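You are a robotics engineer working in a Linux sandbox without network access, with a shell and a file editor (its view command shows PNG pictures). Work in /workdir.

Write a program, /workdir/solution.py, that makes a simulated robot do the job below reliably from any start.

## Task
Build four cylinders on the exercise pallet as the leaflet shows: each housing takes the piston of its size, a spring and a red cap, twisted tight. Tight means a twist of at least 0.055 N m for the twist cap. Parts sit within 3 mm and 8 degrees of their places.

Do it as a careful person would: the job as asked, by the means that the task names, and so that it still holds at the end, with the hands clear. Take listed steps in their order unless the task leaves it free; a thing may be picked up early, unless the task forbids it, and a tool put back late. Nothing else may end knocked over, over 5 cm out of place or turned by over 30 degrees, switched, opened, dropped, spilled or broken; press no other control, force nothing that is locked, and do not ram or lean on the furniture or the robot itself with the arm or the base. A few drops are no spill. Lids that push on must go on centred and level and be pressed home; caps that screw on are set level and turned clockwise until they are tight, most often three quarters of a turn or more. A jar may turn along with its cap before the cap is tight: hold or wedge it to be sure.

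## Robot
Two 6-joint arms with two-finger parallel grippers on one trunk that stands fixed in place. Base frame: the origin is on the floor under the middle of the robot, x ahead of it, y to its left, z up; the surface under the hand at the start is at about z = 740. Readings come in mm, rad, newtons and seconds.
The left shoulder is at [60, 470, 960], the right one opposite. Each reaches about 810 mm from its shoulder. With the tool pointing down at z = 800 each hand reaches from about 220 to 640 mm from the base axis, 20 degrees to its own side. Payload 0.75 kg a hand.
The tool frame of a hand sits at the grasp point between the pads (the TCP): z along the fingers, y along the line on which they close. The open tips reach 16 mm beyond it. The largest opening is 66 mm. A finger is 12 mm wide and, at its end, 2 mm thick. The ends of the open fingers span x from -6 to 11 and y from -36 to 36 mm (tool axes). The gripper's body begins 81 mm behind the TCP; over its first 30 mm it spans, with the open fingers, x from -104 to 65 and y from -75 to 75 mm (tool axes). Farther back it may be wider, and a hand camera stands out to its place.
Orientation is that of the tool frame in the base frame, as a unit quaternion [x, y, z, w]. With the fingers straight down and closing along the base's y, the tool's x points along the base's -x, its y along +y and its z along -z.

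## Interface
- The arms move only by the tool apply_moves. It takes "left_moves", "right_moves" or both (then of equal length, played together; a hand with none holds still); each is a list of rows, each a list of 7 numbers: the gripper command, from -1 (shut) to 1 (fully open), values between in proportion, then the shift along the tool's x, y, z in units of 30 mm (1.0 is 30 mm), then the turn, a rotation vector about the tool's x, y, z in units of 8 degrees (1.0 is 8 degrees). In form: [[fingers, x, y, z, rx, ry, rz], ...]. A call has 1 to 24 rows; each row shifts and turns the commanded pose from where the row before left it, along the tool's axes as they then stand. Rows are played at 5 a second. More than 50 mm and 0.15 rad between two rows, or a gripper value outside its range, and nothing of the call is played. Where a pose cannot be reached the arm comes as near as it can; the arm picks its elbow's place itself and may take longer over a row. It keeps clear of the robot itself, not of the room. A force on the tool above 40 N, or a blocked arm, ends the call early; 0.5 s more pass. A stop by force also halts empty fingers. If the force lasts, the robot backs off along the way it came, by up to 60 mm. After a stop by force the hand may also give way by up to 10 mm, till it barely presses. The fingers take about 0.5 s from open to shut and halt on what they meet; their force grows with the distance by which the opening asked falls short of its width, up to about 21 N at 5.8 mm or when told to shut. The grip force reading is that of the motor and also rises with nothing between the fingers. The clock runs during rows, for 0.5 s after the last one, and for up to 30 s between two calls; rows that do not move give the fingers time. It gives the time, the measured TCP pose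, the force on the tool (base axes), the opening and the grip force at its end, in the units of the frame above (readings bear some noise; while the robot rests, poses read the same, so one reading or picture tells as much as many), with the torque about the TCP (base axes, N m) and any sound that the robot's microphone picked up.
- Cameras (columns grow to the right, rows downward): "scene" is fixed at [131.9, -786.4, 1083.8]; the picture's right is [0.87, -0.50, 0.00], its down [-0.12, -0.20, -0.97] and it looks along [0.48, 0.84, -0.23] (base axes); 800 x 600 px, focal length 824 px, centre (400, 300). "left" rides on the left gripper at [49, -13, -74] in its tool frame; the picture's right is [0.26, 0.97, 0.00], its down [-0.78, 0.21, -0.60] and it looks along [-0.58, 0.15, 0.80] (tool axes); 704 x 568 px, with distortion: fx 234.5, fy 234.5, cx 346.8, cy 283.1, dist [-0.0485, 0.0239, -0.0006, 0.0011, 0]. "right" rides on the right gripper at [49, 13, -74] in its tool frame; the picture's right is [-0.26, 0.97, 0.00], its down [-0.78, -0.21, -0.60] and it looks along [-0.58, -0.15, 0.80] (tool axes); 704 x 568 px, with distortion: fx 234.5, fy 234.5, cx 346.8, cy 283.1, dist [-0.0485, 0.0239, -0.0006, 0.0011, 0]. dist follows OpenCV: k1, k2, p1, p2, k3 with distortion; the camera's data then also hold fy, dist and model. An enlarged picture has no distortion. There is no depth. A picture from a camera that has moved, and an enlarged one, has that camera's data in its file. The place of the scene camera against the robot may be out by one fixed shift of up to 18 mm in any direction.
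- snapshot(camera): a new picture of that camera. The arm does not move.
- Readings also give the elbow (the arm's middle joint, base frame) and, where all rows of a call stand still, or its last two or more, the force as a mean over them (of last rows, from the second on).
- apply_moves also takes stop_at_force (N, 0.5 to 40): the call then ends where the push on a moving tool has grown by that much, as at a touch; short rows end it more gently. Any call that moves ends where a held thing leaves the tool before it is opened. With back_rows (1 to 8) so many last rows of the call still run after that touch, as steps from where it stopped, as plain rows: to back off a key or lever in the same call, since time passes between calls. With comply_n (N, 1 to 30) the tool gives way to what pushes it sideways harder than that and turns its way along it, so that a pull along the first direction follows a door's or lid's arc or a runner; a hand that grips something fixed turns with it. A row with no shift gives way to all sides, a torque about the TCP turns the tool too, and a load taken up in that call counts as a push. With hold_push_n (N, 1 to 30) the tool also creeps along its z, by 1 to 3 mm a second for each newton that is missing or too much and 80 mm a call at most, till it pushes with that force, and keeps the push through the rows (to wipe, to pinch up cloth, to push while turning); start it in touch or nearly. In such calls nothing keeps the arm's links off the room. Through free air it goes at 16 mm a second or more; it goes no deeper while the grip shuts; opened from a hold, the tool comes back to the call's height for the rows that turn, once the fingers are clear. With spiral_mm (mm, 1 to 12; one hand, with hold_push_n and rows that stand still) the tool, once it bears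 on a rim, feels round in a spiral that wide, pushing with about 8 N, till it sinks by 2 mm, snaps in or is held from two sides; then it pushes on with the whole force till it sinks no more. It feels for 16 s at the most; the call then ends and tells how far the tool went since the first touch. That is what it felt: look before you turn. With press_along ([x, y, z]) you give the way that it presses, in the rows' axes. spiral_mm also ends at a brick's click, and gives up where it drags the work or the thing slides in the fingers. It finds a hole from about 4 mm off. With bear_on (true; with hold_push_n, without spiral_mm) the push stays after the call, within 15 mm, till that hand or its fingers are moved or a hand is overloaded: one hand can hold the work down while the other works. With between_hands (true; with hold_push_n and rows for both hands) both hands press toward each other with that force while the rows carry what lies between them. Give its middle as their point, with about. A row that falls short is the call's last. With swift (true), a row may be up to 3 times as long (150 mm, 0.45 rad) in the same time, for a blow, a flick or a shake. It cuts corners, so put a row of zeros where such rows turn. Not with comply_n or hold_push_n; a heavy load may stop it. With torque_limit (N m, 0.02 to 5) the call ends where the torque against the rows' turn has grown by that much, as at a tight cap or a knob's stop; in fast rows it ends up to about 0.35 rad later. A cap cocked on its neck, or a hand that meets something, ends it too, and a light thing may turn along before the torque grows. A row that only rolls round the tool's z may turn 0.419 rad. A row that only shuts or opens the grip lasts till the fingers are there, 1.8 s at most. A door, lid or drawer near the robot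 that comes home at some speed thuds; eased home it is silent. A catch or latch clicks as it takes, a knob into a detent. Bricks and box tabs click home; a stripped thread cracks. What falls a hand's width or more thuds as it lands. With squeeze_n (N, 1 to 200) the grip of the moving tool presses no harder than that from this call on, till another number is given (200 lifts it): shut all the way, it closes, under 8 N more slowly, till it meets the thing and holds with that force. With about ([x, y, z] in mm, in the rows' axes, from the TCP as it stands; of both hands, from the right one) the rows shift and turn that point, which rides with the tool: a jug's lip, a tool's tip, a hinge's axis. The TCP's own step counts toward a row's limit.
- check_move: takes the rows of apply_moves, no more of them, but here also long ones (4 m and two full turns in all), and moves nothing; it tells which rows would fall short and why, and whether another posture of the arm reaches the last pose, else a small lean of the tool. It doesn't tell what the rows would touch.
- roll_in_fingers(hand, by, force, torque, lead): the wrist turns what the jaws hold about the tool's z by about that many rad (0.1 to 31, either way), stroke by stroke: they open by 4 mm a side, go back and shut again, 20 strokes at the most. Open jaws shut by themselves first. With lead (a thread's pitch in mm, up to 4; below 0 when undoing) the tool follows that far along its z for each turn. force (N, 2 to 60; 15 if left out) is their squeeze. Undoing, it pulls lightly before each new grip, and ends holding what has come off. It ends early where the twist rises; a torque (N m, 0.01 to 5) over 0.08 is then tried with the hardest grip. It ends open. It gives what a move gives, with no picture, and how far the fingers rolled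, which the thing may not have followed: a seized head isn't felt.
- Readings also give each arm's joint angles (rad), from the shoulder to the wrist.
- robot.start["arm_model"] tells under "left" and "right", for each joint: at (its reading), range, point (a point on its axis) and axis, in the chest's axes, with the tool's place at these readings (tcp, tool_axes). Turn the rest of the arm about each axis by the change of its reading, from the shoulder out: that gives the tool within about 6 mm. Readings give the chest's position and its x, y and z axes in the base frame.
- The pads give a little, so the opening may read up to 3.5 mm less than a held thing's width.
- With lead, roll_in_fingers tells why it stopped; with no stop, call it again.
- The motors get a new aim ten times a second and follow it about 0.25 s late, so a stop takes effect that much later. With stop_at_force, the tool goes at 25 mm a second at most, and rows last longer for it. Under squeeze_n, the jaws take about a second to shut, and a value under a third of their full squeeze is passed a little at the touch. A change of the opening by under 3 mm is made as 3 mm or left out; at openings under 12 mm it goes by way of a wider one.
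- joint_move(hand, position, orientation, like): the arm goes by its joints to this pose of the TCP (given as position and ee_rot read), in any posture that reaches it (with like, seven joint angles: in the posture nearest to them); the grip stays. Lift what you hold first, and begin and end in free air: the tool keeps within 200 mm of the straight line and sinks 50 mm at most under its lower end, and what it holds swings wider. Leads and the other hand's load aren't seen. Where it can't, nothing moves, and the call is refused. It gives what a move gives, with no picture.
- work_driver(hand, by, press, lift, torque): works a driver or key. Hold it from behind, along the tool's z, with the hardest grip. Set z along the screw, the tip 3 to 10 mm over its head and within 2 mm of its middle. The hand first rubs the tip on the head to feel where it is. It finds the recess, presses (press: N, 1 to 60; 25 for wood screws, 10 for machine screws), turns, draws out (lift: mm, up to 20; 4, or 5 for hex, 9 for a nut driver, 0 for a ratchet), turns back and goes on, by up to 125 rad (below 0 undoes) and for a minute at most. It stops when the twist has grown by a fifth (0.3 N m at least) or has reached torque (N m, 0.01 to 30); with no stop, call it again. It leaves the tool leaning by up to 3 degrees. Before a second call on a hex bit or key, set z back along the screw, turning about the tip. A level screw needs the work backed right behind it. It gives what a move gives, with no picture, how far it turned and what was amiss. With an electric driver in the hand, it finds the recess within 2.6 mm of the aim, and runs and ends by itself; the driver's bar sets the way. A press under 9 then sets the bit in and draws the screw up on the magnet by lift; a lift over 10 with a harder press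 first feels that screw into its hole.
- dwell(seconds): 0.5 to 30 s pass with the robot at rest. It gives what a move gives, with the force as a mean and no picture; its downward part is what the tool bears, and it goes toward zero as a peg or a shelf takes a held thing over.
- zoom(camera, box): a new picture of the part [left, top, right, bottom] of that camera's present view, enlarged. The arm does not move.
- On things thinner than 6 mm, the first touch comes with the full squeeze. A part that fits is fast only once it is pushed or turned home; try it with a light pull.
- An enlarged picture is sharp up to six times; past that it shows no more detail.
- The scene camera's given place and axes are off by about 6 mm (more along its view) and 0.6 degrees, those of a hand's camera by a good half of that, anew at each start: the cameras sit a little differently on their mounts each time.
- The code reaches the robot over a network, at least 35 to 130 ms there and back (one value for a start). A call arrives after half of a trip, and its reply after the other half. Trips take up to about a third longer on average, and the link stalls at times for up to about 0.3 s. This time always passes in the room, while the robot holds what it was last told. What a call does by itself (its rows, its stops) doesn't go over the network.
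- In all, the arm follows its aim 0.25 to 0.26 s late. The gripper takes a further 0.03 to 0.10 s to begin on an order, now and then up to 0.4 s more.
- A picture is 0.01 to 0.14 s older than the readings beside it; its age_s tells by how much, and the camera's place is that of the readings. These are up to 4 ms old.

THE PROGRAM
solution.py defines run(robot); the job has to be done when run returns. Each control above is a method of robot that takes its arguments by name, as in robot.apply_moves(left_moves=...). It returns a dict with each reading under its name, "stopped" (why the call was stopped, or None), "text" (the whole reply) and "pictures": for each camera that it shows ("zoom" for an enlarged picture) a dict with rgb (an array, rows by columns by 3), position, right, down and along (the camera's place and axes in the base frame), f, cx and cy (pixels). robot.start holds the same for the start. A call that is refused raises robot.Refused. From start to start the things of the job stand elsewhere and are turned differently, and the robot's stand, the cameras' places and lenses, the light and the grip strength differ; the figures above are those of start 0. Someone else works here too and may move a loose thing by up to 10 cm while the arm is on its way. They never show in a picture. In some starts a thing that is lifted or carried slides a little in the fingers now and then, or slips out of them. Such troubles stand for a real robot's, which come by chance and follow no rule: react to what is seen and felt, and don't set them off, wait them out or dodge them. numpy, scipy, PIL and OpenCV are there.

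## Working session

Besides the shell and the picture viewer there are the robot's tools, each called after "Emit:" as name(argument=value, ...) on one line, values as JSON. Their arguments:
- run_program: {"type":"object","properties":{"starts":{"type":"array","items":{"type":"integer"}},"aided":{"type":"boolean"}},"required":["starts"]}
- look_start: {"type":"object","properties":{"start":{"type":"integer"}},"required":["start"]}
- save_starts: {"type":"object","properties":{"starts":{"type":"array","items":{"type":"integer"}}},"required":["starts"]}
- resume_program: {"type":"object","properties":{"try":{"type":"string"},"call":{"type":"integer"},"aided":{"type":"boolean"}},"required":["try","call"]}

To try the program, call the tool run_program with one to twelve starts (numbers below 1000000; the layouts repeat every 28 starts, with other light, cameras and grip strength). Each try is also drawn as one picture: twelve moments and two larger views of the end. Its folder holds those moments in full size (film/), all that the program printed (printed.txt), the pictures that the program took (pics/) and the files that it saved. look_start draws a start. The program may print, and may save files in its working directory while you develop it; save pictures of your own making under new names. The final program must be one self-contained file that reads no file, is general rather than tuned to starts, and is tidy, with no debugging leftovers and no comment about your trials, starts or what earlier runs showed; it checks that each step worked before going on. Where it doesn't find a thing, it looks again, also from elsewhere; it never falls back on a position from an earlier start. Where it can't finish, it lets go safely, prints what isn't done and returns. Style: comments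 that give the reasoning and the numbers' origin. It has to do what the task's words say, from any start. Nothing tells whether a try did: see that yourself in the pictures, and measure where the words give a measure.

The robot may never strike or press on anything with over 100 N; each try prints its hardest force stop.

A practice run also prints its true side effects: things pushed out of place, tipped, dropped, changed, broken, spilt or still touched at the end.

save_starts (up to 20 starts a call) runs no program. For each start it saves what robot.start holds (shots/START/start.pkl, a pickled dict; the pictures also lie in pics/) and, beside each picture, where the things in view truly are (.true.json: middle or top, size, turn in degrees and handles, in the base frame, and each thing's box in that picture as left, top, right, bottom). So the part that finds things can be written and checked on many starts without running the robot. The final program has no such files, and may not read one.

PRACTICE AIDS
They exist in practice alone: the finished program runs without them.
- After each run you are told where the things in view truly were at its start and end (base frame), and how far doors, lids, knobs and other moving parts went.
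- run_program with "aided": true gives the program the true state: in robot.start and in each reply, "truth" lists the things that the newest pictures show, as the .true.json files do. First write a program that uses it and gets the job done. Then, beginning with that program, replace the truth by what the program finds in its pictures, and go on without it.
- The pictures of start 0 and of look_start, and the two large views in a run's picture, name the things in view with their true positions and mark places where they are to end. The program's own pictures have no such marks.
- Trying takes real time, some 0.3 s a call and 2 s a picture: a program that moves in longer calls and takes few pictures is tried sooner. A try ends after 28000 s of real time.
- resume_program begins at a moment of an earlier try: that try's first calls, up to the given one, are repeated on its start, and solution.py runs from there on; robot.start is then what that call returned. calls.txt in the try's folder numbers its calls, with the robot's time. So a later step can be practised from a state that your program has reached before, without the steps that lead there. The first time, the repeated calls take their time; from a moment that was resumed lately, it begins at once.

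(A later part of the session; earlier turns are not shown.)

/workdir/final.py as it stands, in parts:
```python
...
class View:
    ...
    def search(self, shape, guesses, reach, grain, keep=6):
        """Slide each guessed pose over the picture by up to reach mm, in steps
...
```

Emit:
run_program(starts=[341,342,343,344,347,348,349,320,352,355,357,358], aided=true)

```text
start 341: the program ran to its end; ended at 1168 s after 780 calls; force stops 0; side effects: none; picture: runs/067_start341/film.png
truly, at the start (base frame, mm): narrow housing middle [472.0, 412.0, 760.0], turned -54.0 degrees; narrow piston middle [663.0, 258.0, 760.0], turned -127.0 degrees; piston spring middle [483.0, -118.0, 756.0], turned -39.0 degrees; wide housing middle [555.0, 312.0, 760.0], turned -9.0 degrees; wide piston middle [506.0, 475.0, 760.0], turned 77.0 degrees; piston spring middle [559.0, -175.0, 756.0], turned 170.0 degrees; wide housing middle [638.0, 211.0, 760.0], turned 100.0 degrees; wide piston middle [508.0, 241.0, 760.0], turned -144.0 degrees; piston spring middle [479.0, -279.0, 756.0], turned 90.0 degrees; wide housing middle [472.0, 323.0, 760.0], turned -27.0 degrees; wide piston middle [549.0, 518.0, 747.0], turned 0.0 degrees; piston spring middle [519.0, -173.0, 756.0], turned 69.0 degrees; twist cap middle [614.0, -79.0, 762.0], turned -94.0 degrees; twist cap middle [610.0, -148.0, 762.0], turned -69.0 degrees; twist cap middle [605.0, -218.0, 762.0], turned -44.0 degrees; twist cap middle [601.0, -287.0, 762.0], turned -19.0 degrees
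truly, at the end (base frame, mm): narrow housing middle [576.0, 118.0, 801.0], turned -129.0 degrees; piston spring middle [577.0, 118.0, 804.0], turned 35.0 degrees; wide housing middle [576.0, 50.0, 801.0], turned -67.0 degrees; wide piston middle [465.0, 119.0, 804.0], turned -20.0 degrees; piston spring middle [465.0, 119.0, 804.0], turned 174.0 degrees; wide housing middle [465.0, 51.0, 801.0], turned 60.0 degrees; wide housing middle [464.0, 119.0, 801.0], turned -105.0 degrees; wide piston middle [465.0, 52.0, 804.0], turned 88.0 degrees; piston spring middle [578.0, 50.0, 804.0], turned 125.0 degrees; twist cap middle [576.0, 118.0, 814.0], turned -125.0 degrees; twist cap middle [576.0, 50.0, 814.0], turned -176.0 degrees; twist cap middle [464.0, 119.0, 814.0], turned -39.0 degrees; twist cap middle [465.0, 51.0, 814.0], turned -36.0 degrees; hose plug middle [498.0, -372.0, 746.0], turned -90.0 degrees; hose plug middle [498.0, -408.0, 746.0], turned 90.0 degrees; housing board middle [565.0, 350.0, 744.0], turned -90.0 degrees
The far left cylinder is built; its cap took 0.10 N m.
The far right cylinder is built; its cap took 0.11 N m.
Not sure: the near left cap is on and was turned, but not felt to be tight.
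The near right cylinder is built; its cap took 0.09 N m.
DONE
calls 780 real 1170

start 342: the program ran to its end; ended at 1118 s after 695 calls; force stops 0; side effects: none; picture: runs/067_start342/film.png
truly, at the start (base frame, mm): narrow housing middle [534.0, 274.0, 760.0], turned 76.0 degrees; narrow piston middle [458.0, 213.0, 746.0], turned -53.0 degrees; piston spring middle [666.0, -68.0, 747.0], turned -6.0 degrees; wide housing middle [549.0, 426.0, 760.0], turned 33.0 degrees; wide piston middle [456.0, 439.0, 755.0], turned -18.0 degrees; piston spring middle [663.0, -251.0, 756.0], turned 169.0 degrees; wide housing middle [632.0, 377.0, 760.0], turned 165.0 degrees; wide piston middle [597.0, 237.0, 760.0], turned 100.0 degrees; piston spring middle [442.0, -214.0, 747.0], turned 92.0 degrees; wide housing middle [640.0, 307.0, 760.0], turned -4.0 degrees; wide piston middle [483.0, 398.0, 760.0], turned 158.0 degrees; piston spring middle [448.0, -287.0, 747.0], turned 92.0 degrees; twist cap middle [610.0, -126.0, 762.0], turned -90.0 degrees; twist cap middle [610.0, -195.0, 762.0], turned -65.0 degrees; twist cap middle [610.0, -265.0, 762.0], turned -40.0 degrees; twist cap middle [610.0, -334.0, 762.0], turned -15.0 degrees
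truly, at the end (base frame, mm): narrow housing middle [577.0, 68.0, 801.0], turned 40.0 degrees; narrow piston middle [577.0, 68.0, 804.0], turned 11.0 degrees; piston spring middle [666.0, -68.0, 747.0], turned -6.0 degrees; wide housing middle [576.0, 0.0, 801.0], turned -115.0 degrees; wide piston middle [465.0, 1.0, 804.0], turned -103.0 degrees; piston spring middle [466.0, 69.0, 804.0], turned -167.0 degrees; wide housing middle [465.0, 2.0, 801.0], turned 115.0 degrees; wide piston middle [576.0, 0.0, 804.0], turned 17.0 degrees; piston spring middle [577.0, 69.0, 804.0], turned -140.0 degrees; wide housing middle [465.0, 68.0, 801.0], turned -35.0 degrees; wide piston middle [465.0, 68.0, 804.0], turned 107.0 degrees; piston spring middle [576.0, -1.0, 804.0], turned -147.0 degrees; twist cap middle [631.0, -117.0, 764.0], turned -87.0 degrees; twist cap middle [626.0, -186.0, 762.0], turned -67.0 degrees; twist cap middle [623.0, -255.0, 762.0], turned -42.0 degrees; twist cap middle [621.0, -325.0, 762.0], turned -17.0 degrees
stop
calls 695 real 1067

start 343: the program ran to its end; ended at 1105 s after 730 calls; force stops 0; side effects: none; picture: runs/067_start343/film.png
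truly, at the start (base frame, mm): narrow housing middle [466.0, 450.0, 758.0], turned 1.0 degrees; narrow piston middle [691.0, 281.0, 746.0], turned 90.0 degrees; piston spring middle [565.0, -287.0, 756.0], turned 83.0 degrees; wide housing middle [637.0, 196.0, 760.0], turned 174.0 degrees; wide piston middle [602.0, 262.0, 760.0], turned -33.0 degrees; piston spring middle [495.0, -167.0, 756.0], turned -9.0 degrees; wide housing middle [619.0, 349.0, 760.0], turned -70.0 degrees; wide piston middle [435.0, 383.0, 747.0], turned -94.0 degrees; piston spring middle [518.0, -255.0, 756.0], turned 90.0 degrees; wide housing middle [457.0, 201.0, 759.0], turned 91.0 degrees; wide piston middle [476.0, 264.0, 760.0], turned 27.0 degrees; piston spring middle [465.0, -315.0, 747.0], turned -105.0 degrees; twist cap middle [624.0, -135.0, 762.0], turned -89.0 degrees; twist cap middle [625.0, -205.0, 762.0], turned -64.0 degrees; twist cap middle [626.0, -274.0, 762.0], turned -39.0 degrees; twist cap middle [628.0, -344.0, 762.0], turned -14.0 degrees
truly, at the end (base frame, mm): narrow housing middle [576.0, 68.0, 801.0], turned -132.0 degrees; piston spring middle [465.0, 3.0, 804.0], turned 105.0 degrees; wide housing middle [575.0, 1.0, 801.0], turned 75.0 degrees; wide piston middle [465.0, 70.0, 804.0], turned -51.0 degrees; piston spring middle [577.0, 67.0, 804.0], turned 19.0 degrees; wide housing middle [464.0, 3.0, 801.0], turned -131.0 degrees; wide piston middle [465.0, 3.0, 804.0], turned 127.0 degrees; wide housing middle [465.0, 70.0, 801.0], turned -158.0 degrees; wide piston middle [576.0, 2.0, 804.0], turned 115.0 degrees; twist cap middle [575.0, 1.0, 814.0], turned -160.0 degrees; twist cap middle [576.0, 68.0, 814.0], turned -65.0 degrees;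 twist cap middle [465.0, 70.0, 814.0], turned -47.0 degrees; twist cap middle [464.0, 3.0, 814.0], turned -36.0 degrees; hose plug middle [498.0, -422.0, 746.0], turned -90.0 degrees; hose plug middle [498.0, -458.0, 746.0], turned 90.0 degrees; hose plug middle [498.0, -487.0, 746.0], turned -90.0 degrees
The far left cylinder is built; its cap took 0.16 N m.
The far right cylinder is built; its cap took 0.06 N m.
The near left cylinder is built; its cap took 0.11 N m.
The near right cylinder is built; its cap took 0.06 N m.
DONE
calls 730 real 1105

start 344: the program ran to its end; ended at 1291 s after 753 calls; force stops 0; side effects: none; picture: runs/067_start344/film.png
truly, at the start (base frame, mm): narrow housing middle [585.0, 333.0, 760.0], turned 167.0 degrees; narrow piston middle [689.0, 360.0, 746.0], turned -80.0 degrees; piston spring middle [478.0, -383.0, 748.0], turned -130.0 degrees; wide housing middle [476.0, 242.0, 760.0], turned 32.0 degrees; wide piston middle [571.0, 401.0, 760.0], turned -169.0 degrees; piston spring middle [504.0, -195.0, 756.0], turned 150.0 degrees; wide housing middle [624.0, 436.0, 760.0], turned 168.0 degrees; wide piston middle [469.0, 307.0, 760.0], turned -62.0 degrees; piston spring middle [411.0, -263.0, 748.0], turned -122.0 degrees; wide housing middle [673.0, 197.0, 758.0], turned -104.0 degrees; wide piston middle [542.0, 227.0, 760.0], turned -80.0 degrees; piston spring middle [498.0, -320.0, 756.0], turned -49.0 degrees; twist cap middle [610.0, -126.0, 762.0], turned -90.0 degrees; twist cap middle [610.0, -195.0, 762.0], turned -65.0 degrees; twist cap middle [610.0, -265.0, 762.0], turned -40.0 degrees; twist cap middle [610.0, -334.0, 762.0], turned -15.0 degrees
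truly, at the end (base frame, mm): narrow housing middle [576.0, 68.0, 801.0], turned 103.0 degrees; narrow piston middle [576.0, 69.0, 804.0], turned 9.0 degrees; wide housing middle [576.0, 1.0, 801.0], turned 134.0 degrees; wide piston middle [465.0, 2.0, 804.0], turned 165.0 degrees; wide housing middle [465.0, 70.0, 801.0], turned 113.0 degrees; wide piston middle [465.0, 70.0, 804.0], turned -81.0 degrees; wide housing middle [465.0, 2.0, 801.0], turned -165.0 degrees; wide piston middle [577.0, 1.0, 804.0], turned -173.0 degrees; twist cap middle [465.0, 2.0, 814.0], turned -122.0 degrees; twist cap middle [465.0, 70.0, 814.0], turned -111.0 degrees; twist cap middle [576.0, 1.0, 814.0], turned -140.0 degrees; twist cap middle [576.0, 68.0, 814.0], turned -4.0 degrees; hose plug middle [498.0, -422.0, 746.0], turned -90.0 degrees; hose plug middle [498.0, -458.0, 746.0], turned 90.0 degrees; hose plug middle [498.0, -487.0, 746.0], turned -90.0 degrees; hose plug middle [498.0, 492.0, 746.0], turned 90.0 degrees
The far left cylinder is built; its cap took 0.10 N m.
The far right cylinder is built; its cap took 0.12 N m.
The near left cylinder is built; its cap took 0.11 N m.
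The near right cylinder is built; its cap took 0.13 N m.
DONE
calls 753 real 1460

start 347: the program ran to its end; ended at 1170 s after 798 calls; force stops 0; side effects: none; picture: runs/067_start347/film.png
truly, at the start (base frame, mm): narrow housing middle [676.0, 430.0, 758.0], turned 180.0 degrees; narrow piston middle [438.0, 276.0, 746.0], turned 123.0 degrees; piston spring middle [540.0, -290.0, 756.0], turned 137.0 degrees; wide housing middle [460.0, 219.0, 759.0], turned 76.0 degrees; wide piston middle [627.0, 186.0, 760.0], turned 122.0 degrees; piston spring middle [535.0, -229.0, 756.0], turned 6.0 degrees; wide housing middle [634.0, 365.0, 760.0], turned 84.0 degrees; wide piston middle [524.0, 284.0, 760.0], turned 151.0 degrees; piston spring middle [416.0, -288.0, 748.0], turned -61.0 degrees; wide housing middle [623.0, 276.0, 760.0], turned -3.0 degrees; wide piston middle [524.0, 326.0, 760.0], turned 113.0 degrees; piston spring middle [478.0, -207.0, 756.0], turned 24.0 degrees; twist cap middle [610.0, -126.0, 762.0], turned -90.0 degrees; twist cap middle [610.0, -195.0, 762.0], turned -65.0 degrees; twist cap middle [610.0, -265.0, 762.0], turned -40.0 degrees; twist cap middle [610.0, -334.0, 762.0], turned -15.0 degrees
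truly, at the end (base frame, mm): narrow housing middle [576.0, 69.0, 801.0], turned 115.0 degrees; narrow piston middle [576.0, 69.0, 804.0], turned 79.0 degrees; wide housing middle [575.0, 1.0, 801.0], turned 168.0 degrees; wide piston middle [466.0, 70.0, 804.0], turned 100.0 degrees; wide housing middle [465.0, 2.0, 801.0], turned 42.0 degrees; wide piston middle [576.0, 1.0, 804.0], turned 6.0 degrees; piston spring middle [465.0, 3.0, 804.0], turned -64.0 degrees; wide housing middle [466.0, 70.0, 801.0], turned -39.0 degrees; wide piston middle [465.0, 2.0, 804.0], turned 88.0 degrees; twist cap middle [576.0, 69.0, 814.0], turned -101.0 degrees; twist cap middle [575.0, 1.0, 814.0], turned -168.0 degrees; twist cap middle [466.0, 70.0, 814.0], turned -77.0 degrees; twist cap middle [465.0, 2.0, 814.0], turned -47.0 degrees; hose plug middle [498.0, -422.0, 746.0], turned -90.0 degrees; hose plug middle [498.0, 492.0, 746.0], turned 90.0 degrees; housing board middle [566.0, 300.0, 744.0], turned -90.0 degrees
Not sure: the far left cap is on and was turned, but not felt to be tight.
Not sure: the far right cap is on and was turned, but not felt to be tight.
The near left cylinder is built; its cap took 0.12 N m.
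The near right cylinder is built; its cap took 0.12 N m.
DONE
calls 798 real 1204

start 348: the program ran to its end; ended at 1147 s after 753 calls; force stops 0; side effects: none; picture: runs/067_start348/film.png
truly, at the start (base frame, mm): narrow housing middle [471.0, 285.0, 760.0], turned 147.0 degrees; narrow piston middle [677.0, 161.0, 746.0], turned 117.0 degrees; piston spring middle [670.0, -173.0, 756.0], turned -35.0 degrees; wide housing middle [638.0, 411.0, 760.0], turned 146.0 degrees; wide piston middle [477.0, 227.0, 760.0], turned 90.0 degrees; piston spring middle [562.0, -393.0, 747.0], turned 1.0 degrees; wide housing middle [544.0, 395.0, 760.0], turned -60.0 degrees; wide piston middle [469.0, 377.0, 760.0], turned -80.0 degrees; piston spring middle [456.0, -226.0, 748.0], turned -31.0 degrees; wide housing middle [579.0, 259.0, 760.0], turned 131.0 degrees; wide piston middle [623.0, 315.0, 760.0], turned -92.0 degrees; piston spring middle [530.0, -214.0, 756.0], turned -113.0 degrees; twist cap middle [617.0, -134.0, 762.0], turned -91.0 degrees; twist cap middle [615.0, -204.0, 762.0], turned -66.0 degrees; twist cap middle [614.0, -273.0, 762.0], turned -41.0 degrees; twist cap middle [612.0, -343.0, 762.0], turned -16.0 degrees
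truly, at the end (base frame, mm): narrow housing middle [577.0, 68.0, 801.0], turned -108.0 degrees; wide housing middle [576.0, 1.0, 801.0], turned 15.0 degrees; wide housing middle [465.0, 2.0, 801.0], turned -107.0 degrees; wide housing middle [465.0, 69.0, 801.0], turned 107.0 degrees; wide piston middle [465.0, 1.0, 804.0], turned -139.0 degrees; twist cap middle [577.0, 68.0, 814.0], turned -124.0 degrees; twist cap middle [576.0, 1.0, 814.0], turned -101.0 degrees; twist cap middle [465.0, 69.0, 814.0], turned -40.0 degrees; twist cap middle [465.0, 2.0, 814.0], turned -40.0 degrees; hose plug middle [498.0, -422.0, 746.0], turned -90.0 degrees; hose plug middle [498.0, 492.0, 746.0], turned 90.0 degrees; housing board middle [560.0, 280.0, 744.0], turned -92.0 degrees; cap board middle [570.0, -238.0, 753.0], turned -91.0 degrees; air hose middle [601.0, -440.0, 743.0]; air hose middle [601.0, -505.0, 743.0]; air hose middle [601.0, 510.0, 743.0]
The far left cylinder is built; its cap took 0.07 N m.
The far right cylinder is built; its cap took 0.11 N m.
The near left cylinder is built; its cap took 0.08 N m.
The near right cylinder is built; its cap took 0.11 N m.
DONE
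calls 753 real 1211

start 349: the program ran to its end; ended at 1021 s after 698 calls; force stops 0; side effects: none; picture: runs/067_start349/film.png
truly, at the start (base frame, mm): narrow housing middle [459.0, 401.0, 759.0], turned 164.0 degrees; narrow piston middle [548.0, 295.0, 760.0], turned 121.0 degrees; piston spring middle [544.0, -328.0, 756.0], turned -101.0 degrees; wide housing middle [470.0, 289.0, 760.0], turned 165.0 degrees; wide piston middle [522.0, 370.0, 760.0], turned -130.0 degrees; piston spring middle [663.0, -152.0, 756.0], turned -155.0 degrees; wide housing middle [617.0, 433.0, 760.0], turned 94.0 degrees; wide piston middle [511.0, 234.0, 760.0], turned -169.0 degrees; piston spring middle [470.0, -308.0, 756.0], turned -164.0 degrees; wide housing middle [593.0, 204.0, 760.0], turned 173.0 degrees; wide piston middle [434.0, 238.0, 747.0], turned 96.0 degrees; piston spring middle [470.0, -244.0, 756.0], turned 142.0 degrees; twist cap middle [610.0, -131.0, 762.0], turned -89.0 degrees; twist cap middle [611.0, -200.0, 762.0], turned -64.0 degrees; twist cap middle [612.0, -270.0, 762.0], turned -39.0 degrees; twist cap middle [612.0, -340.0, 762.0], turned -14.0 degrees
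truly, at the end (base frame, mm): narrow housing middle [576.0, 68.0, 801.0], turned -128.0 degrees; narrow piston middle [575.0, 68.0, 804.0], turned 114.0 degrees; wide housing middle [576.0, 1.0, 801.0], turned -79.0 degrees; wide piston middle [466.0, 2.0, 804.0], turned 160.0 degrees; wide housing middle [465.0, 1.0, 801.0], turned 37.0 degrees; wide piston middle [466.0, 69.0, 804.0], turned 159.0 degrees; wide housing middle [466.0, 69.0, 801.0], turned 141.0 degrees; twist cap middle [576.0, 68.0, 814.0], turned -75.0 degrees; twist cap middle [576.0, 1.0, 814.0], turned -72.0 degrees; twist cap middle [466.0, 69.0, 814.0], turned -45.0 degrees; twist cap middle [465.0, 1.0, 814.0], turned -33.0 degrees; hose plug middle [498.0, -422.0, 746.0], turned -90.0 degrees; housing board middle [565.0, 300.0, 744.0], turned -90.0 degrees; hose plug middle [498.0, 492.0, 746.0], turned 90.0 degrees; cap board middle [569.0, -235.0, 753.0], turned -89.0 degrees; hose plug middle [498.0, 528.0, 746.0], turned -90.0 degrees
The far left cylinder is built; its cap took 0.07 N m.
The far right cylinder is built; its cap took 0.11 N m.
The near left cylinder is built; its cap took 0.10 N m.
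The near right cylinder is built; its cap took 0.11 N m.
DONE
calls 698 real 972

start 320: the program ran to its end; ended at 1087 s after 731 calls; force stops 0; side effects: none; picture: runs/067_start320/film.png
truly, at the start (base frame, mm): narrow housing middle [471.0, 285.0, 760.0], turned 147.0 degrees; narrow piston middle [677.0, 161.0, 746.0], turned 117.0 degrees; piston spring middle [670.0, -173.0, 756.0], turned -35.0 degrees; wide housing middle [638.0, 411.0, 760.0], turned 146.0 degrees; wide piston middle [477.0, 227.0, 760.0], turned 90.0 degrees; piston spring middle [562.0, -393.0, 747.0], turned 1.0 degrees; wide housing middle [544.0, 395.0, 760.0], turned -60.0 degrees; wide piston middle [470.0, 377.0, 760.0], turned -80.0 degrees; piston spring middle [456.0, -226.0, 748.0], turned -31.0 degrees; wide housing middle [579.0, 259.0, 760.0], turned 131.0 degrees; wide piston middle [623.0, 315.0, 760.0], turned -92.0 degrees; piston spring middle [530.0, -214.0, 756.0], turned -113.0 degrees; twist cap middle [617.0, -134.0, 762.0], turned -91.0 degrees; twist cap middle [615.0, -204.0, 762.0], turned -66.0 degrees; twist cap middle [614.0, -274.0, 762.0], turned -41.0 degrees; twist cap middle [612.0, -343.0, 762.0], turned -16.0 degrees
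truly, at the end (base frame, mm): narrow housing middle [576.0, 68.0, 801.0], turned -114.0 degrees; wide housing middle [576.0, 1.0, 801.0], turned 36.0 degrees; wide housing middle [465.0, 1.0, 801.0], turned -105.0 degrees; wide housing middle [466.0, 69.0, 801.0], turned 110.0 degrees; wide piston middle [465.0, 1.0, 804.0], turned -132.0 degrees; twist cap middle [576.0, 1.0, 814.0], turned -76.0 degrees; twist cap middle [466.0, 69.0, 814.0], turned -39.0 degrees; twist cap middle [465.0, 1.0, 814.0], turned -41.0 degrees; hose plug middle [498.0, -422.0, 746.0], turned -90.0 degrees; housing board middle [560.0, 280.0, 744.0], turned -92.0 degrees; cap board middle [572.0, -237.0, 753.0], turned -91.0 degrees; air hose middle [601.0, -440.0, 743.0]; air hose middle [601.0, 510.0, 743.0]; air hose middle [601.0, -505.0, 743.0]; exercise pallet middle [521.0, 34.0, 772.0], turned -90.0 degrees; pallet fixture middle [520.0, 35.0, 755.0], turned -90.0 degrees
The far left cylinder is built; its cap took 0.07 N m.
The far right cylinder is built; its cap took 0.10 N m.
The near left cylinder is built; its cap took 0.06 N m.
The near right cylinder is built; its cap took 0.09 N m.
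DONE
calls 731 real 1151

start 352: the program ran to its end; ended at 1231 s after 790 calls; force stops 0; side effects: none; picture: runs/067_start352/film.png
truly, at the start (base frame, mm): narrow housing middle [623.0, 308.0, 760.0], turned -153.0 degrees; narrow piston middle [691.0, 430.0, 746.0], turned -102.0 degrees; piston spring middle [670.0, -266.0, 747.0], turned -90.0 degrees; wide housing middle [592.0, 227.0, 760.0], turned 88.0 degrees; wide piston middle [452.0, 282.0, 755.0], turned 106.0 degrees; piston spring middle [480.0, -181.0, 756.0], turned 141.0 degrees; wide housing middle [492.0, 412.0, 760.0], turned 49.0 degrees; wide piston middle [561.0, 338.0, 760.0], turned -104.0 degrees; piston spring middle [460.0, -317.0, 756.0], turned 16.0 degrees; wide housing middle [503.0, 215.0, 760.0], turned 161.0 degrees; wide piston middle [469.0, 321.0, 760.0], turned -169.0 degrees; piston spring middle [503.0, -304.0, 756.0], turned -39.0 degrees; twist cap middle [597.0, -126.0, 762.0], turned -90.0 degrees; twist cap middle [598.0, -196.0, 762.0], turned -65.0 degrees; twist cap middle [598.0, -265.0, 762.0], turned -40.0 degrees; twist cap middle [598.0, -335.0, 762.0], turned -15.0 degrees
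truly, at the end (base frame, mm): narrow housing middle [576.0, 69.0, 801.0], turned 168.0 degrees; narrow piston middle [576.0, 69.0, 804.0], turned 124.0 degrees; piston spring middle [466.0, 1.0, 804.0], turned 114.0 degrees; wide housing middle [576.0, 0.0, 801.0], turned -51.0 degrees; wide piston middle [576.0, 0.0, 804.0], turned 172.0 degrees; wide housing middle [464.0, 2.0, 801.0], turned -28.0 degrees; wide piston middle [465.0, 2.0, 804.0], turned -165.0 degrees; wide housing middle [466.0, 69.0, 801.0], turned 82.0 degrees; wide piston middle [466.0, 69.0, 804.0], turned 98.0 degrees; twist cap middle [576.0, 69.0, 814.0], turned -136.0 degrees; twist cap middle [576.0, 0.0, 814.0], turned -118.0 degrees; twist cap middle [466.0, 69.0, 814.0], turned -81.0 degrees; twist cap middle [464.0, 2.0, 814.0], turned -22.0 degrees; hose plug middle [498.0, -422.0, 746.0], turned -90.0 degrees; hose plug middle [498.0, -458.0, 746.0], turned 90.0 degrees; hose plug middle [498.0, -487.0, 746.0], turned -90.0 degrees
The far left cylinder is built; its cap took 0.08 N m.
Not sure: the far right cap is on and was turned, but not felt to be tight.
Not sure: the near left cap is on and was turned, but not felt to be tight.
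The near right cylinder is built; its cap took 0.08 N m.
DONE
calls 790 real 1246

start 355: the program ran to its end; ended at 1087 s after 728 calls; force stops 0; side effects: none; picture: runs/067_start355/film.png
truly, at the start (base frame, mm): narrow housing middle [677.0, 424.0, 758.0], turned 78.0 degrees; narrow piston middle [575.0, 334.0, 760.0], turned 157.0 degrees; piston spring middle [537.0, -163.0, 756.0], turned -171.0 degrees; wide housing middle [471.0, 260.0, 760.0], turned 130.0 degrees; wide piston middle [611.0, 395.0, 760.0], turned 62.0 degrees; piston spring middle [525.0, -195.0, 756.0], turned -90.0 degrees; wide housing middle [578.0, 451.0, 758.0], turned -103.0 degrees; wide piston middle [646.0, 131.0, 747.0], turned -164.0 degrees; piston spring middle [431.0, -230.0, 748.0], turned 154.0 degrees; wide housing middle [624.0, 339.0, 760.0], turned -79.0 degrees; wide piston middle [472.0, 200.0, 760.0], turned -71.0 degrees; piston spring middle [492.0, -283.0, 756.0], turned 82.0 degrees; twist cap middle [610.0, -126.0, 762.0], turned -90.0 degrees; twist cap middle [610.0, -195.0, 762.0], turned -65.0 degrees; twist cap middle [610.0, -265.0, 762.0], turned -40.0 degrees; twist cap middle [610.0, -334.0, 762.0], turned -15.0 degrees
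truly, at the end (base frame, mm): narrow housing middle [576.0, 68.0, 801.0], turned 33.0 degrees; narrow piston middle [576.0, 68.0, 804.0], turned 162.0 degrees; wide housing middle [576.0, 2.0, 801.0], turned -119.0 degrees; wide piston middle [466.0, 2.0, 804.0], turned 1.0 degrees; wide housing middle [465.0, 1.0, 801.0], turned 100.0 degrees; wide piston middle [465.0, 69.0, 804.0], turned -1.0 degrees; wide housing middle [465.0, 70.0, 801.0], turned -125.0 degrees; wide piston middle [576.0, 2.0, 804.0], turned 17.0 degrees; twist cap middle [576.0, 68.0, 814.0], turned -71.0 degrees; twist cap middle [576.0, 2.0, 814.0], turned -78.0 degrees; twist cap middle [465.0, 70.0, 814.0], turned -62.0 degrees; twist cap middle [465.0, 1.0, 814.0], turned -45.0 degrees; hose plug middle [498.0, -422.0, 746.0], turned -90.0 degrees; hose plug middle [498.0, -458.0, 746.0], turned 90.0 degrees; hose plug middle [498.0, -487.0, 746.0], turned -90.0 degrees; hose plug middle [498.0, 492.0, 746.0], turned 90.0 degrees
The far left cylinder is built; its cap took 0.08 N m.
The far right cylinder is built; its cap took 0.13 N m.
The near left cylinder is built; its cap took 0.07 N m.
The near right cylinder is built; its cap took 0.06 N m.
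DONE
calls 728 real 1161

start 357: the program ran to its end; ended at 469 s after 313 calls; force stops 0; side effects: none; picture: runs/067_start357/film.png
truly, at the start (base frame, mm): narrow housing middle [647.0, 351.0, 760.0], turned 175.0 degrees; narrow piston middle [477.0, 212.0, 760.0], turned 134.0 degrees; piston spring middle [561.0, -116.0, 756.0], turned -121.0 degrees; wide housing middle [473.0, 418.0, 760.0], turned -101.0 degrees; wide piston middle [592.0, 427.0, 760.0], turned -7.0 degrees; piston spring middle [685.0, -168.0, 747.0], turned -92.0 degrees; wide housing middle [650.0, 427.0, 760.0], turned 28.0 degrees; wide piston middle [489.0, 280.0, 760.0], turned 44.0 degrees; piston spring middle [525.0, -265.0, 756.0], turned -90.0 degrees; wide housing middle [669.0, 148.0, 757.0], turned 166.0 degrees; wide piston middle [548.0, 230.0, 760.0], turned -64.0 degrees; piston spring middle [413.0, -303.0, 748.0], turned 71.0 degrees; twist cap middle [610.0, -126.0, 762.0], turned -90.0 degrees; twist cap middle [610.0, -195.0, 762.0], turned -65.0 degrees; twist cap middle [610.0, -265.0, 762.0], turned -40.0 degrees; twist cap middle [610.0, -335.0, 762.0], turned -15.0 degrees
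truly, at the end (base frame, mm): narrow housing middle [576.0, 68.0, 801.0], turned 153.0 degrees; piston spring middle [561.0, -116.0, 756.0], turned -121.0 degrees; wide housing middle [576.0, 1.0, 801.0], turned -9.0 degrees; wide piston middle [592.0, 427.0, 760.0], turned -7.0 degrees; piston spring middle [685.0, -168.0, 747.0], turned -92.0 degrees; wide housing middle [465.0, 68.0, 801.0], turned -17.0 degrees; wide piston middle [489.0, 280.0, 760.0], turned 44.0 degrees; piston spring middle [525.0, -265.0, 756.0], turned -90.0 degrees; wide housing middle [684.0, 82.0, 752.0], turned 165.0 degrees; wide piston middle [548.0, 230.0, 760.0], turned -64.0 degrees; piston spring middle [413.0, -303.0, 748.0], turned 71.0 degrees; twist cap middle [610.0, -126.0, 762.0], turned -90.0 degrees; twist cap middle [610.0, -195.0, 762.0], turned -65.0 degrees; twist cap middle [610.0, -265.0, 762.0], turned -40.0 degrees; twist cap middle [610.0, -335.0, 762.0], turned -15.0 degrees; exercise pallet middle [520.0, 35.0, 772.0], turned -90.0 degrees
stop
calls 313 real 778

start 358: the program ran to its end; ended at 1257 s after 760 calls; force stops 0; side effects: none; picture: runs/067_start358/film.png
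truly, at the start (base frame, mm): narrow housing middle [543.0, 267.0, 760.0], turned -53.0 degrees; narrow piston middle [662.0, 263.0, 760.0], turned 38.0 degrees; piston spring middle [520.0, -157.0, 756.0], turned 7.0 degrees; wide housing middle [481.0, 198.0, 760.0], turned 168.0 degrees; wide piston middle [696.0, 191.0, 747.0], turned -104.0 degrees; piston spring middle [551.0, -303.0, 756.0], turned 2.0 degrees; wide housing middle [580.0, 387.0, 760.0], turned 136.0 degrees; wide piston middle [625.0, 260.0, 760.0], turned 22.0 degrees; piston spring middle [511.0, -276.0, 756.0], turned 132.0 degrees; wide housing middle [469.0, 377.0, 760.0], turned 53.0 degrees; wide piston middle [484.0, 326.0, 760.0], turned 90.0 degrees; piston spring middle [403.0, -237.0, 748.0], turned -34.0 degrees; twist cap middle [613.0, -126.0, 762.0], turned -88.0 degrees; twist cap middle [616.0, -196.0, 762.0], turned -63.0 degrees; twist cap middle [619.0, -266.0, 762.0], turned -38.0 degrees; twist cap middle [622.0, -335.0, 762.0], turned -13.0 degrees
truly, at the end (base frame, mm): narrow housing middle [576.0, 68.0, 801.0], turned -99.0 degrees; narrow piston middle [576.0, 68.0, 804.0], turned 12.0 degrees; piston spring middle [577.0, 68.0, 804.0], turned 42.0 degrees; wide housing middle [576.0, 1.0, 801.0], turned -128.0 degrees; wide piston middle [465.0, 2.0, 804.0], turned 115.0 degrees; piston spring middle [466.0, 71.0, 804.0], turned 47.0 degrees; wide housing middle [465.0, 2.0, 801.0], turned 79.0 degrees; wide piston middle [465.0, 71.0, 804.0], turned -12.0 degrees; piston spring middle [576.0, 0.0, 804.0], turned 84.0 degrees; wide housing middle [465.0, 70.0, 801.0], turned 16.0 degrees; wide piston middle [576.0, 1.0, 804.0], turned 175.0 degrees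; twist cap middle [576.0, 68.0, 814.0], turned -70.0 degrees; twist cap middle [576.0, 1.0, 814.0], turned -95.0 degrees; twist cap middle [465.0, 70.0, 814.0], turned -33.0 degrees; twist cap middle [465.0, 2.0, 814.0], turned -46.0 degrees; hose plug middle [498.0, -422.0, 746.0], turned -90.0 degrees
The far left cylinder is built; its cap took 0.10 N m.
The far right cylinder is built; its cap took 0.08 N m.
The near left cylinder is built; its cap took 0.11 N m.
The near right cylinder is built; its cap took 0.06 N m.
DONE
calls 760 real 1459
```

```bash
cd /workdir && cat > tw.py <<'E'
import sys,glob,re
for d in sorted(glob.glob(f'runs/{sys.argv[1]}_*')):
    if len(sys.argv)>2 and d[-3:] not in sys.argv[2:]: continue
    row=[];last=None;pend=None
    for l in open(d+'/log.txt'):
        m=re.search(r'yaw (-?\d+) REL (\d+)',l)
        if m:
            y,r=map(int,m.groups())
            if pend and last: row.append('%s(h%d c%d)'%(pend,(last[0]-y+180)%360-180,(last[1]-r+180)%360-180)); pend=None
            last=(y,r)
        m=re.search(r'twist (\w)\w+ lean (\d+).* rows (\d+) daz (-?[\d.]+) F \[(.*?)\] \[(.*)\]',l)
        if m:
            if pend: row.append(pend)
            if not row: row.append(f'{d[-3:]} {m[1]}{m[2]} r{m[3]}')
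            pend='%.0f/%.0f'%(float(m[6].split()[-1]),float(m[4]))
        if '=====' in l and (row or pend):
            print(*row,pend or ''); row=[]; pend=None; last=None
E
python3 tw.py 067
```

```text
320 l30 r8 4/-2(h1 c46) 9/-2(h6 c0) 11/-2(h3 c-1) 16/-2(h3 c0) 
320 r45 r8 10/-2(h0 c46) 6/-2(h14 c-1) 16/-2(h5 c1) 20/2(h3 c-1) 
320 r35 r8 9/-2(h1 c45) 15/-3(h3 c-1) 15/-2(h2 c0) 
320 r20 r7 2/1(h2 c45) 14/-3(h7 c0) 11/1(h3 c-1) 
341 l25 r7 -2/2(h1 c45) -2/-2(h5 c0) 12/2(h3 c0) 8/-1(h4 c0) 
341 l35 r8 -7/-1(h1 c47) 4/-2(h2 c1) 4/2(h3 c0) 
341 r45 r7 22/2(h2 c36) 29/2(h2 c7) 28/-2(h9 c0) 25/-2(h12 c0) 25/-2(h13 c1) 27/1(h14 c-1) 
341 r30 r8 12/-2(h2 c45) 24/1(h4 c0) 20/2(h3 c0) 
343 l30 r8 -25/-2(h1 c45) -3/2(h3 c0) -9/2(h3 c0) 
343 r45 r8 2/-2(h2 c45) -4/-2(h12 c0) 8/-2(h9 c0) 
343 r40 r8 1/-2(h2 c44) 6/-2(h9 c1) 19/1(h5 c-1) 12/-2(h3 c0) 
343 r25 r7 5/1(h1 c45) 15/-2(h5 c1) 11/-2(h4 c-1) 
344 l30 r8 4/-2(h2 c45) 19/-2(h5 c0) 14/-2(h4 c0) 
344 r45 r8 -10/-2(h2 c43) 1/2(h3 c2) 3/1(h2 c1) 
344 r35 r8 -7/-2(h0 c42) 14/2(h6 c4) 4/2(h3 c0) 
344 r25 r8 -6/-2(h2 c45) 8/2(h3 c1) 8/2(h4 c0) 
347 l30 r8 10/-2(h2 c45) 17/-2(h3 c-1) 12/-2(h5 c1) 12/-2(h7 c-1) 13/1(h5 c0) 13/-2(h5 c1) 
347 r45 r8 -32/-2(h-1 c40) -28/2(h10 c4) -30/-2(h7 c0) -35/2(h10 c1) -36/2(h10 c-1) -37/-2(h7 c0) 
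347 r35 r7 -32/2(h1 c44) -19/1(h2 c2) -19/2(h2 c0) 
347 r20 r7 -15/2(h1 c45) -1/1(h3 c1) -3/2(h3 c0) 
348 l30 r8 7/-2(h1 c45) 15/2(h4 c0) 14/-2(h3 c0) 
348 r45 r8 10/-2(h1 c46) 11/-2(h18 c-1) 12/2(h16 c0) 21/1(h3 c1) 22/2(h4 c0) 
348 r35 r8 10/-2(h0 c45) 23/2(h5 c1) 18/1(h4 c-1) 
348 r20 r8 4/-2(h2 c45) 15/-3(h5 c0) 23/1(h6 c0) 
349 l30 r8 6/-1(h1 c46) 11/-2(h6 c0) 13/-2(h3 c-1) 12/-2(h2 c1) 
349 r45 r8 2/-2(h1 c45) 15/2(h2 c0) 13/2(h2 c0) 
349 r35 r8 6/-2(h2 c42) 9/-2(h5 c3) 16/1(h3 c0) 6/-2(h5 c0) 16/2(h3 c0) 
349 r25 r8 4/-2(h1 c45) 15/-3(h3 c0) 18/1(h3 c0) 
352 l30 r7 -24/1(h2 c45) -16/2(h2 c0) -18/2(h9 c0) -13/1(h2 c0) 
352 r45 r8 36/-2(h2 c45) 38/-2(h13 c1) 46/-2(h4 c-1) 40/-2(h11 c1) 39/-2(h10 c0) 35/-2(h11 c-1) 
352 r35 r8 37/-2(h2 c43) 35/-2(h10 c0) 40/-2(h10 c0) 39/-2(h16 c-1) 44/-2(h5 c1) 38/-2(h7 c0) 
352 r20 r8 16/-3(h2 c44) 30/-3(h4 c0) 24/-2(h7 c1) 
355 l30 r8 0/-2(h2 c45) 9/2(h3 c0) 10/-2(h3 c0) 
355 r45 r8 11/-2(h1 c44) 24/2(h4 c0) 38/2(h5 c1) 
355 r35 r8 12/-2(h1 c45) 31/1(h9 c0) 19/-2(h5 c-1) 
355 r20 r8 11/-3(h0 c44) 12/-2(h10 c0) 24/0(h4 c0) 17/-2(h5 c0) 
358 l30 r8 4/-2(h2 c45) 14/-2(h4 c0) 16/2(h3 c-1) 
358 r45 r7 5/2(h1 c45) 7/-2(h20 c0) 13/1(h5 c0) 13/2(h2 c1) 
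358 r35 r8 2/-2(h1 c44) 16/-2(h3 c2) 13/1(h3 c-1) 
358 r25 r8 4/-2(h2 c46) 14/-2(h6 c0) 10/1(h14 c-1) 10/1(h3 c0) 
```

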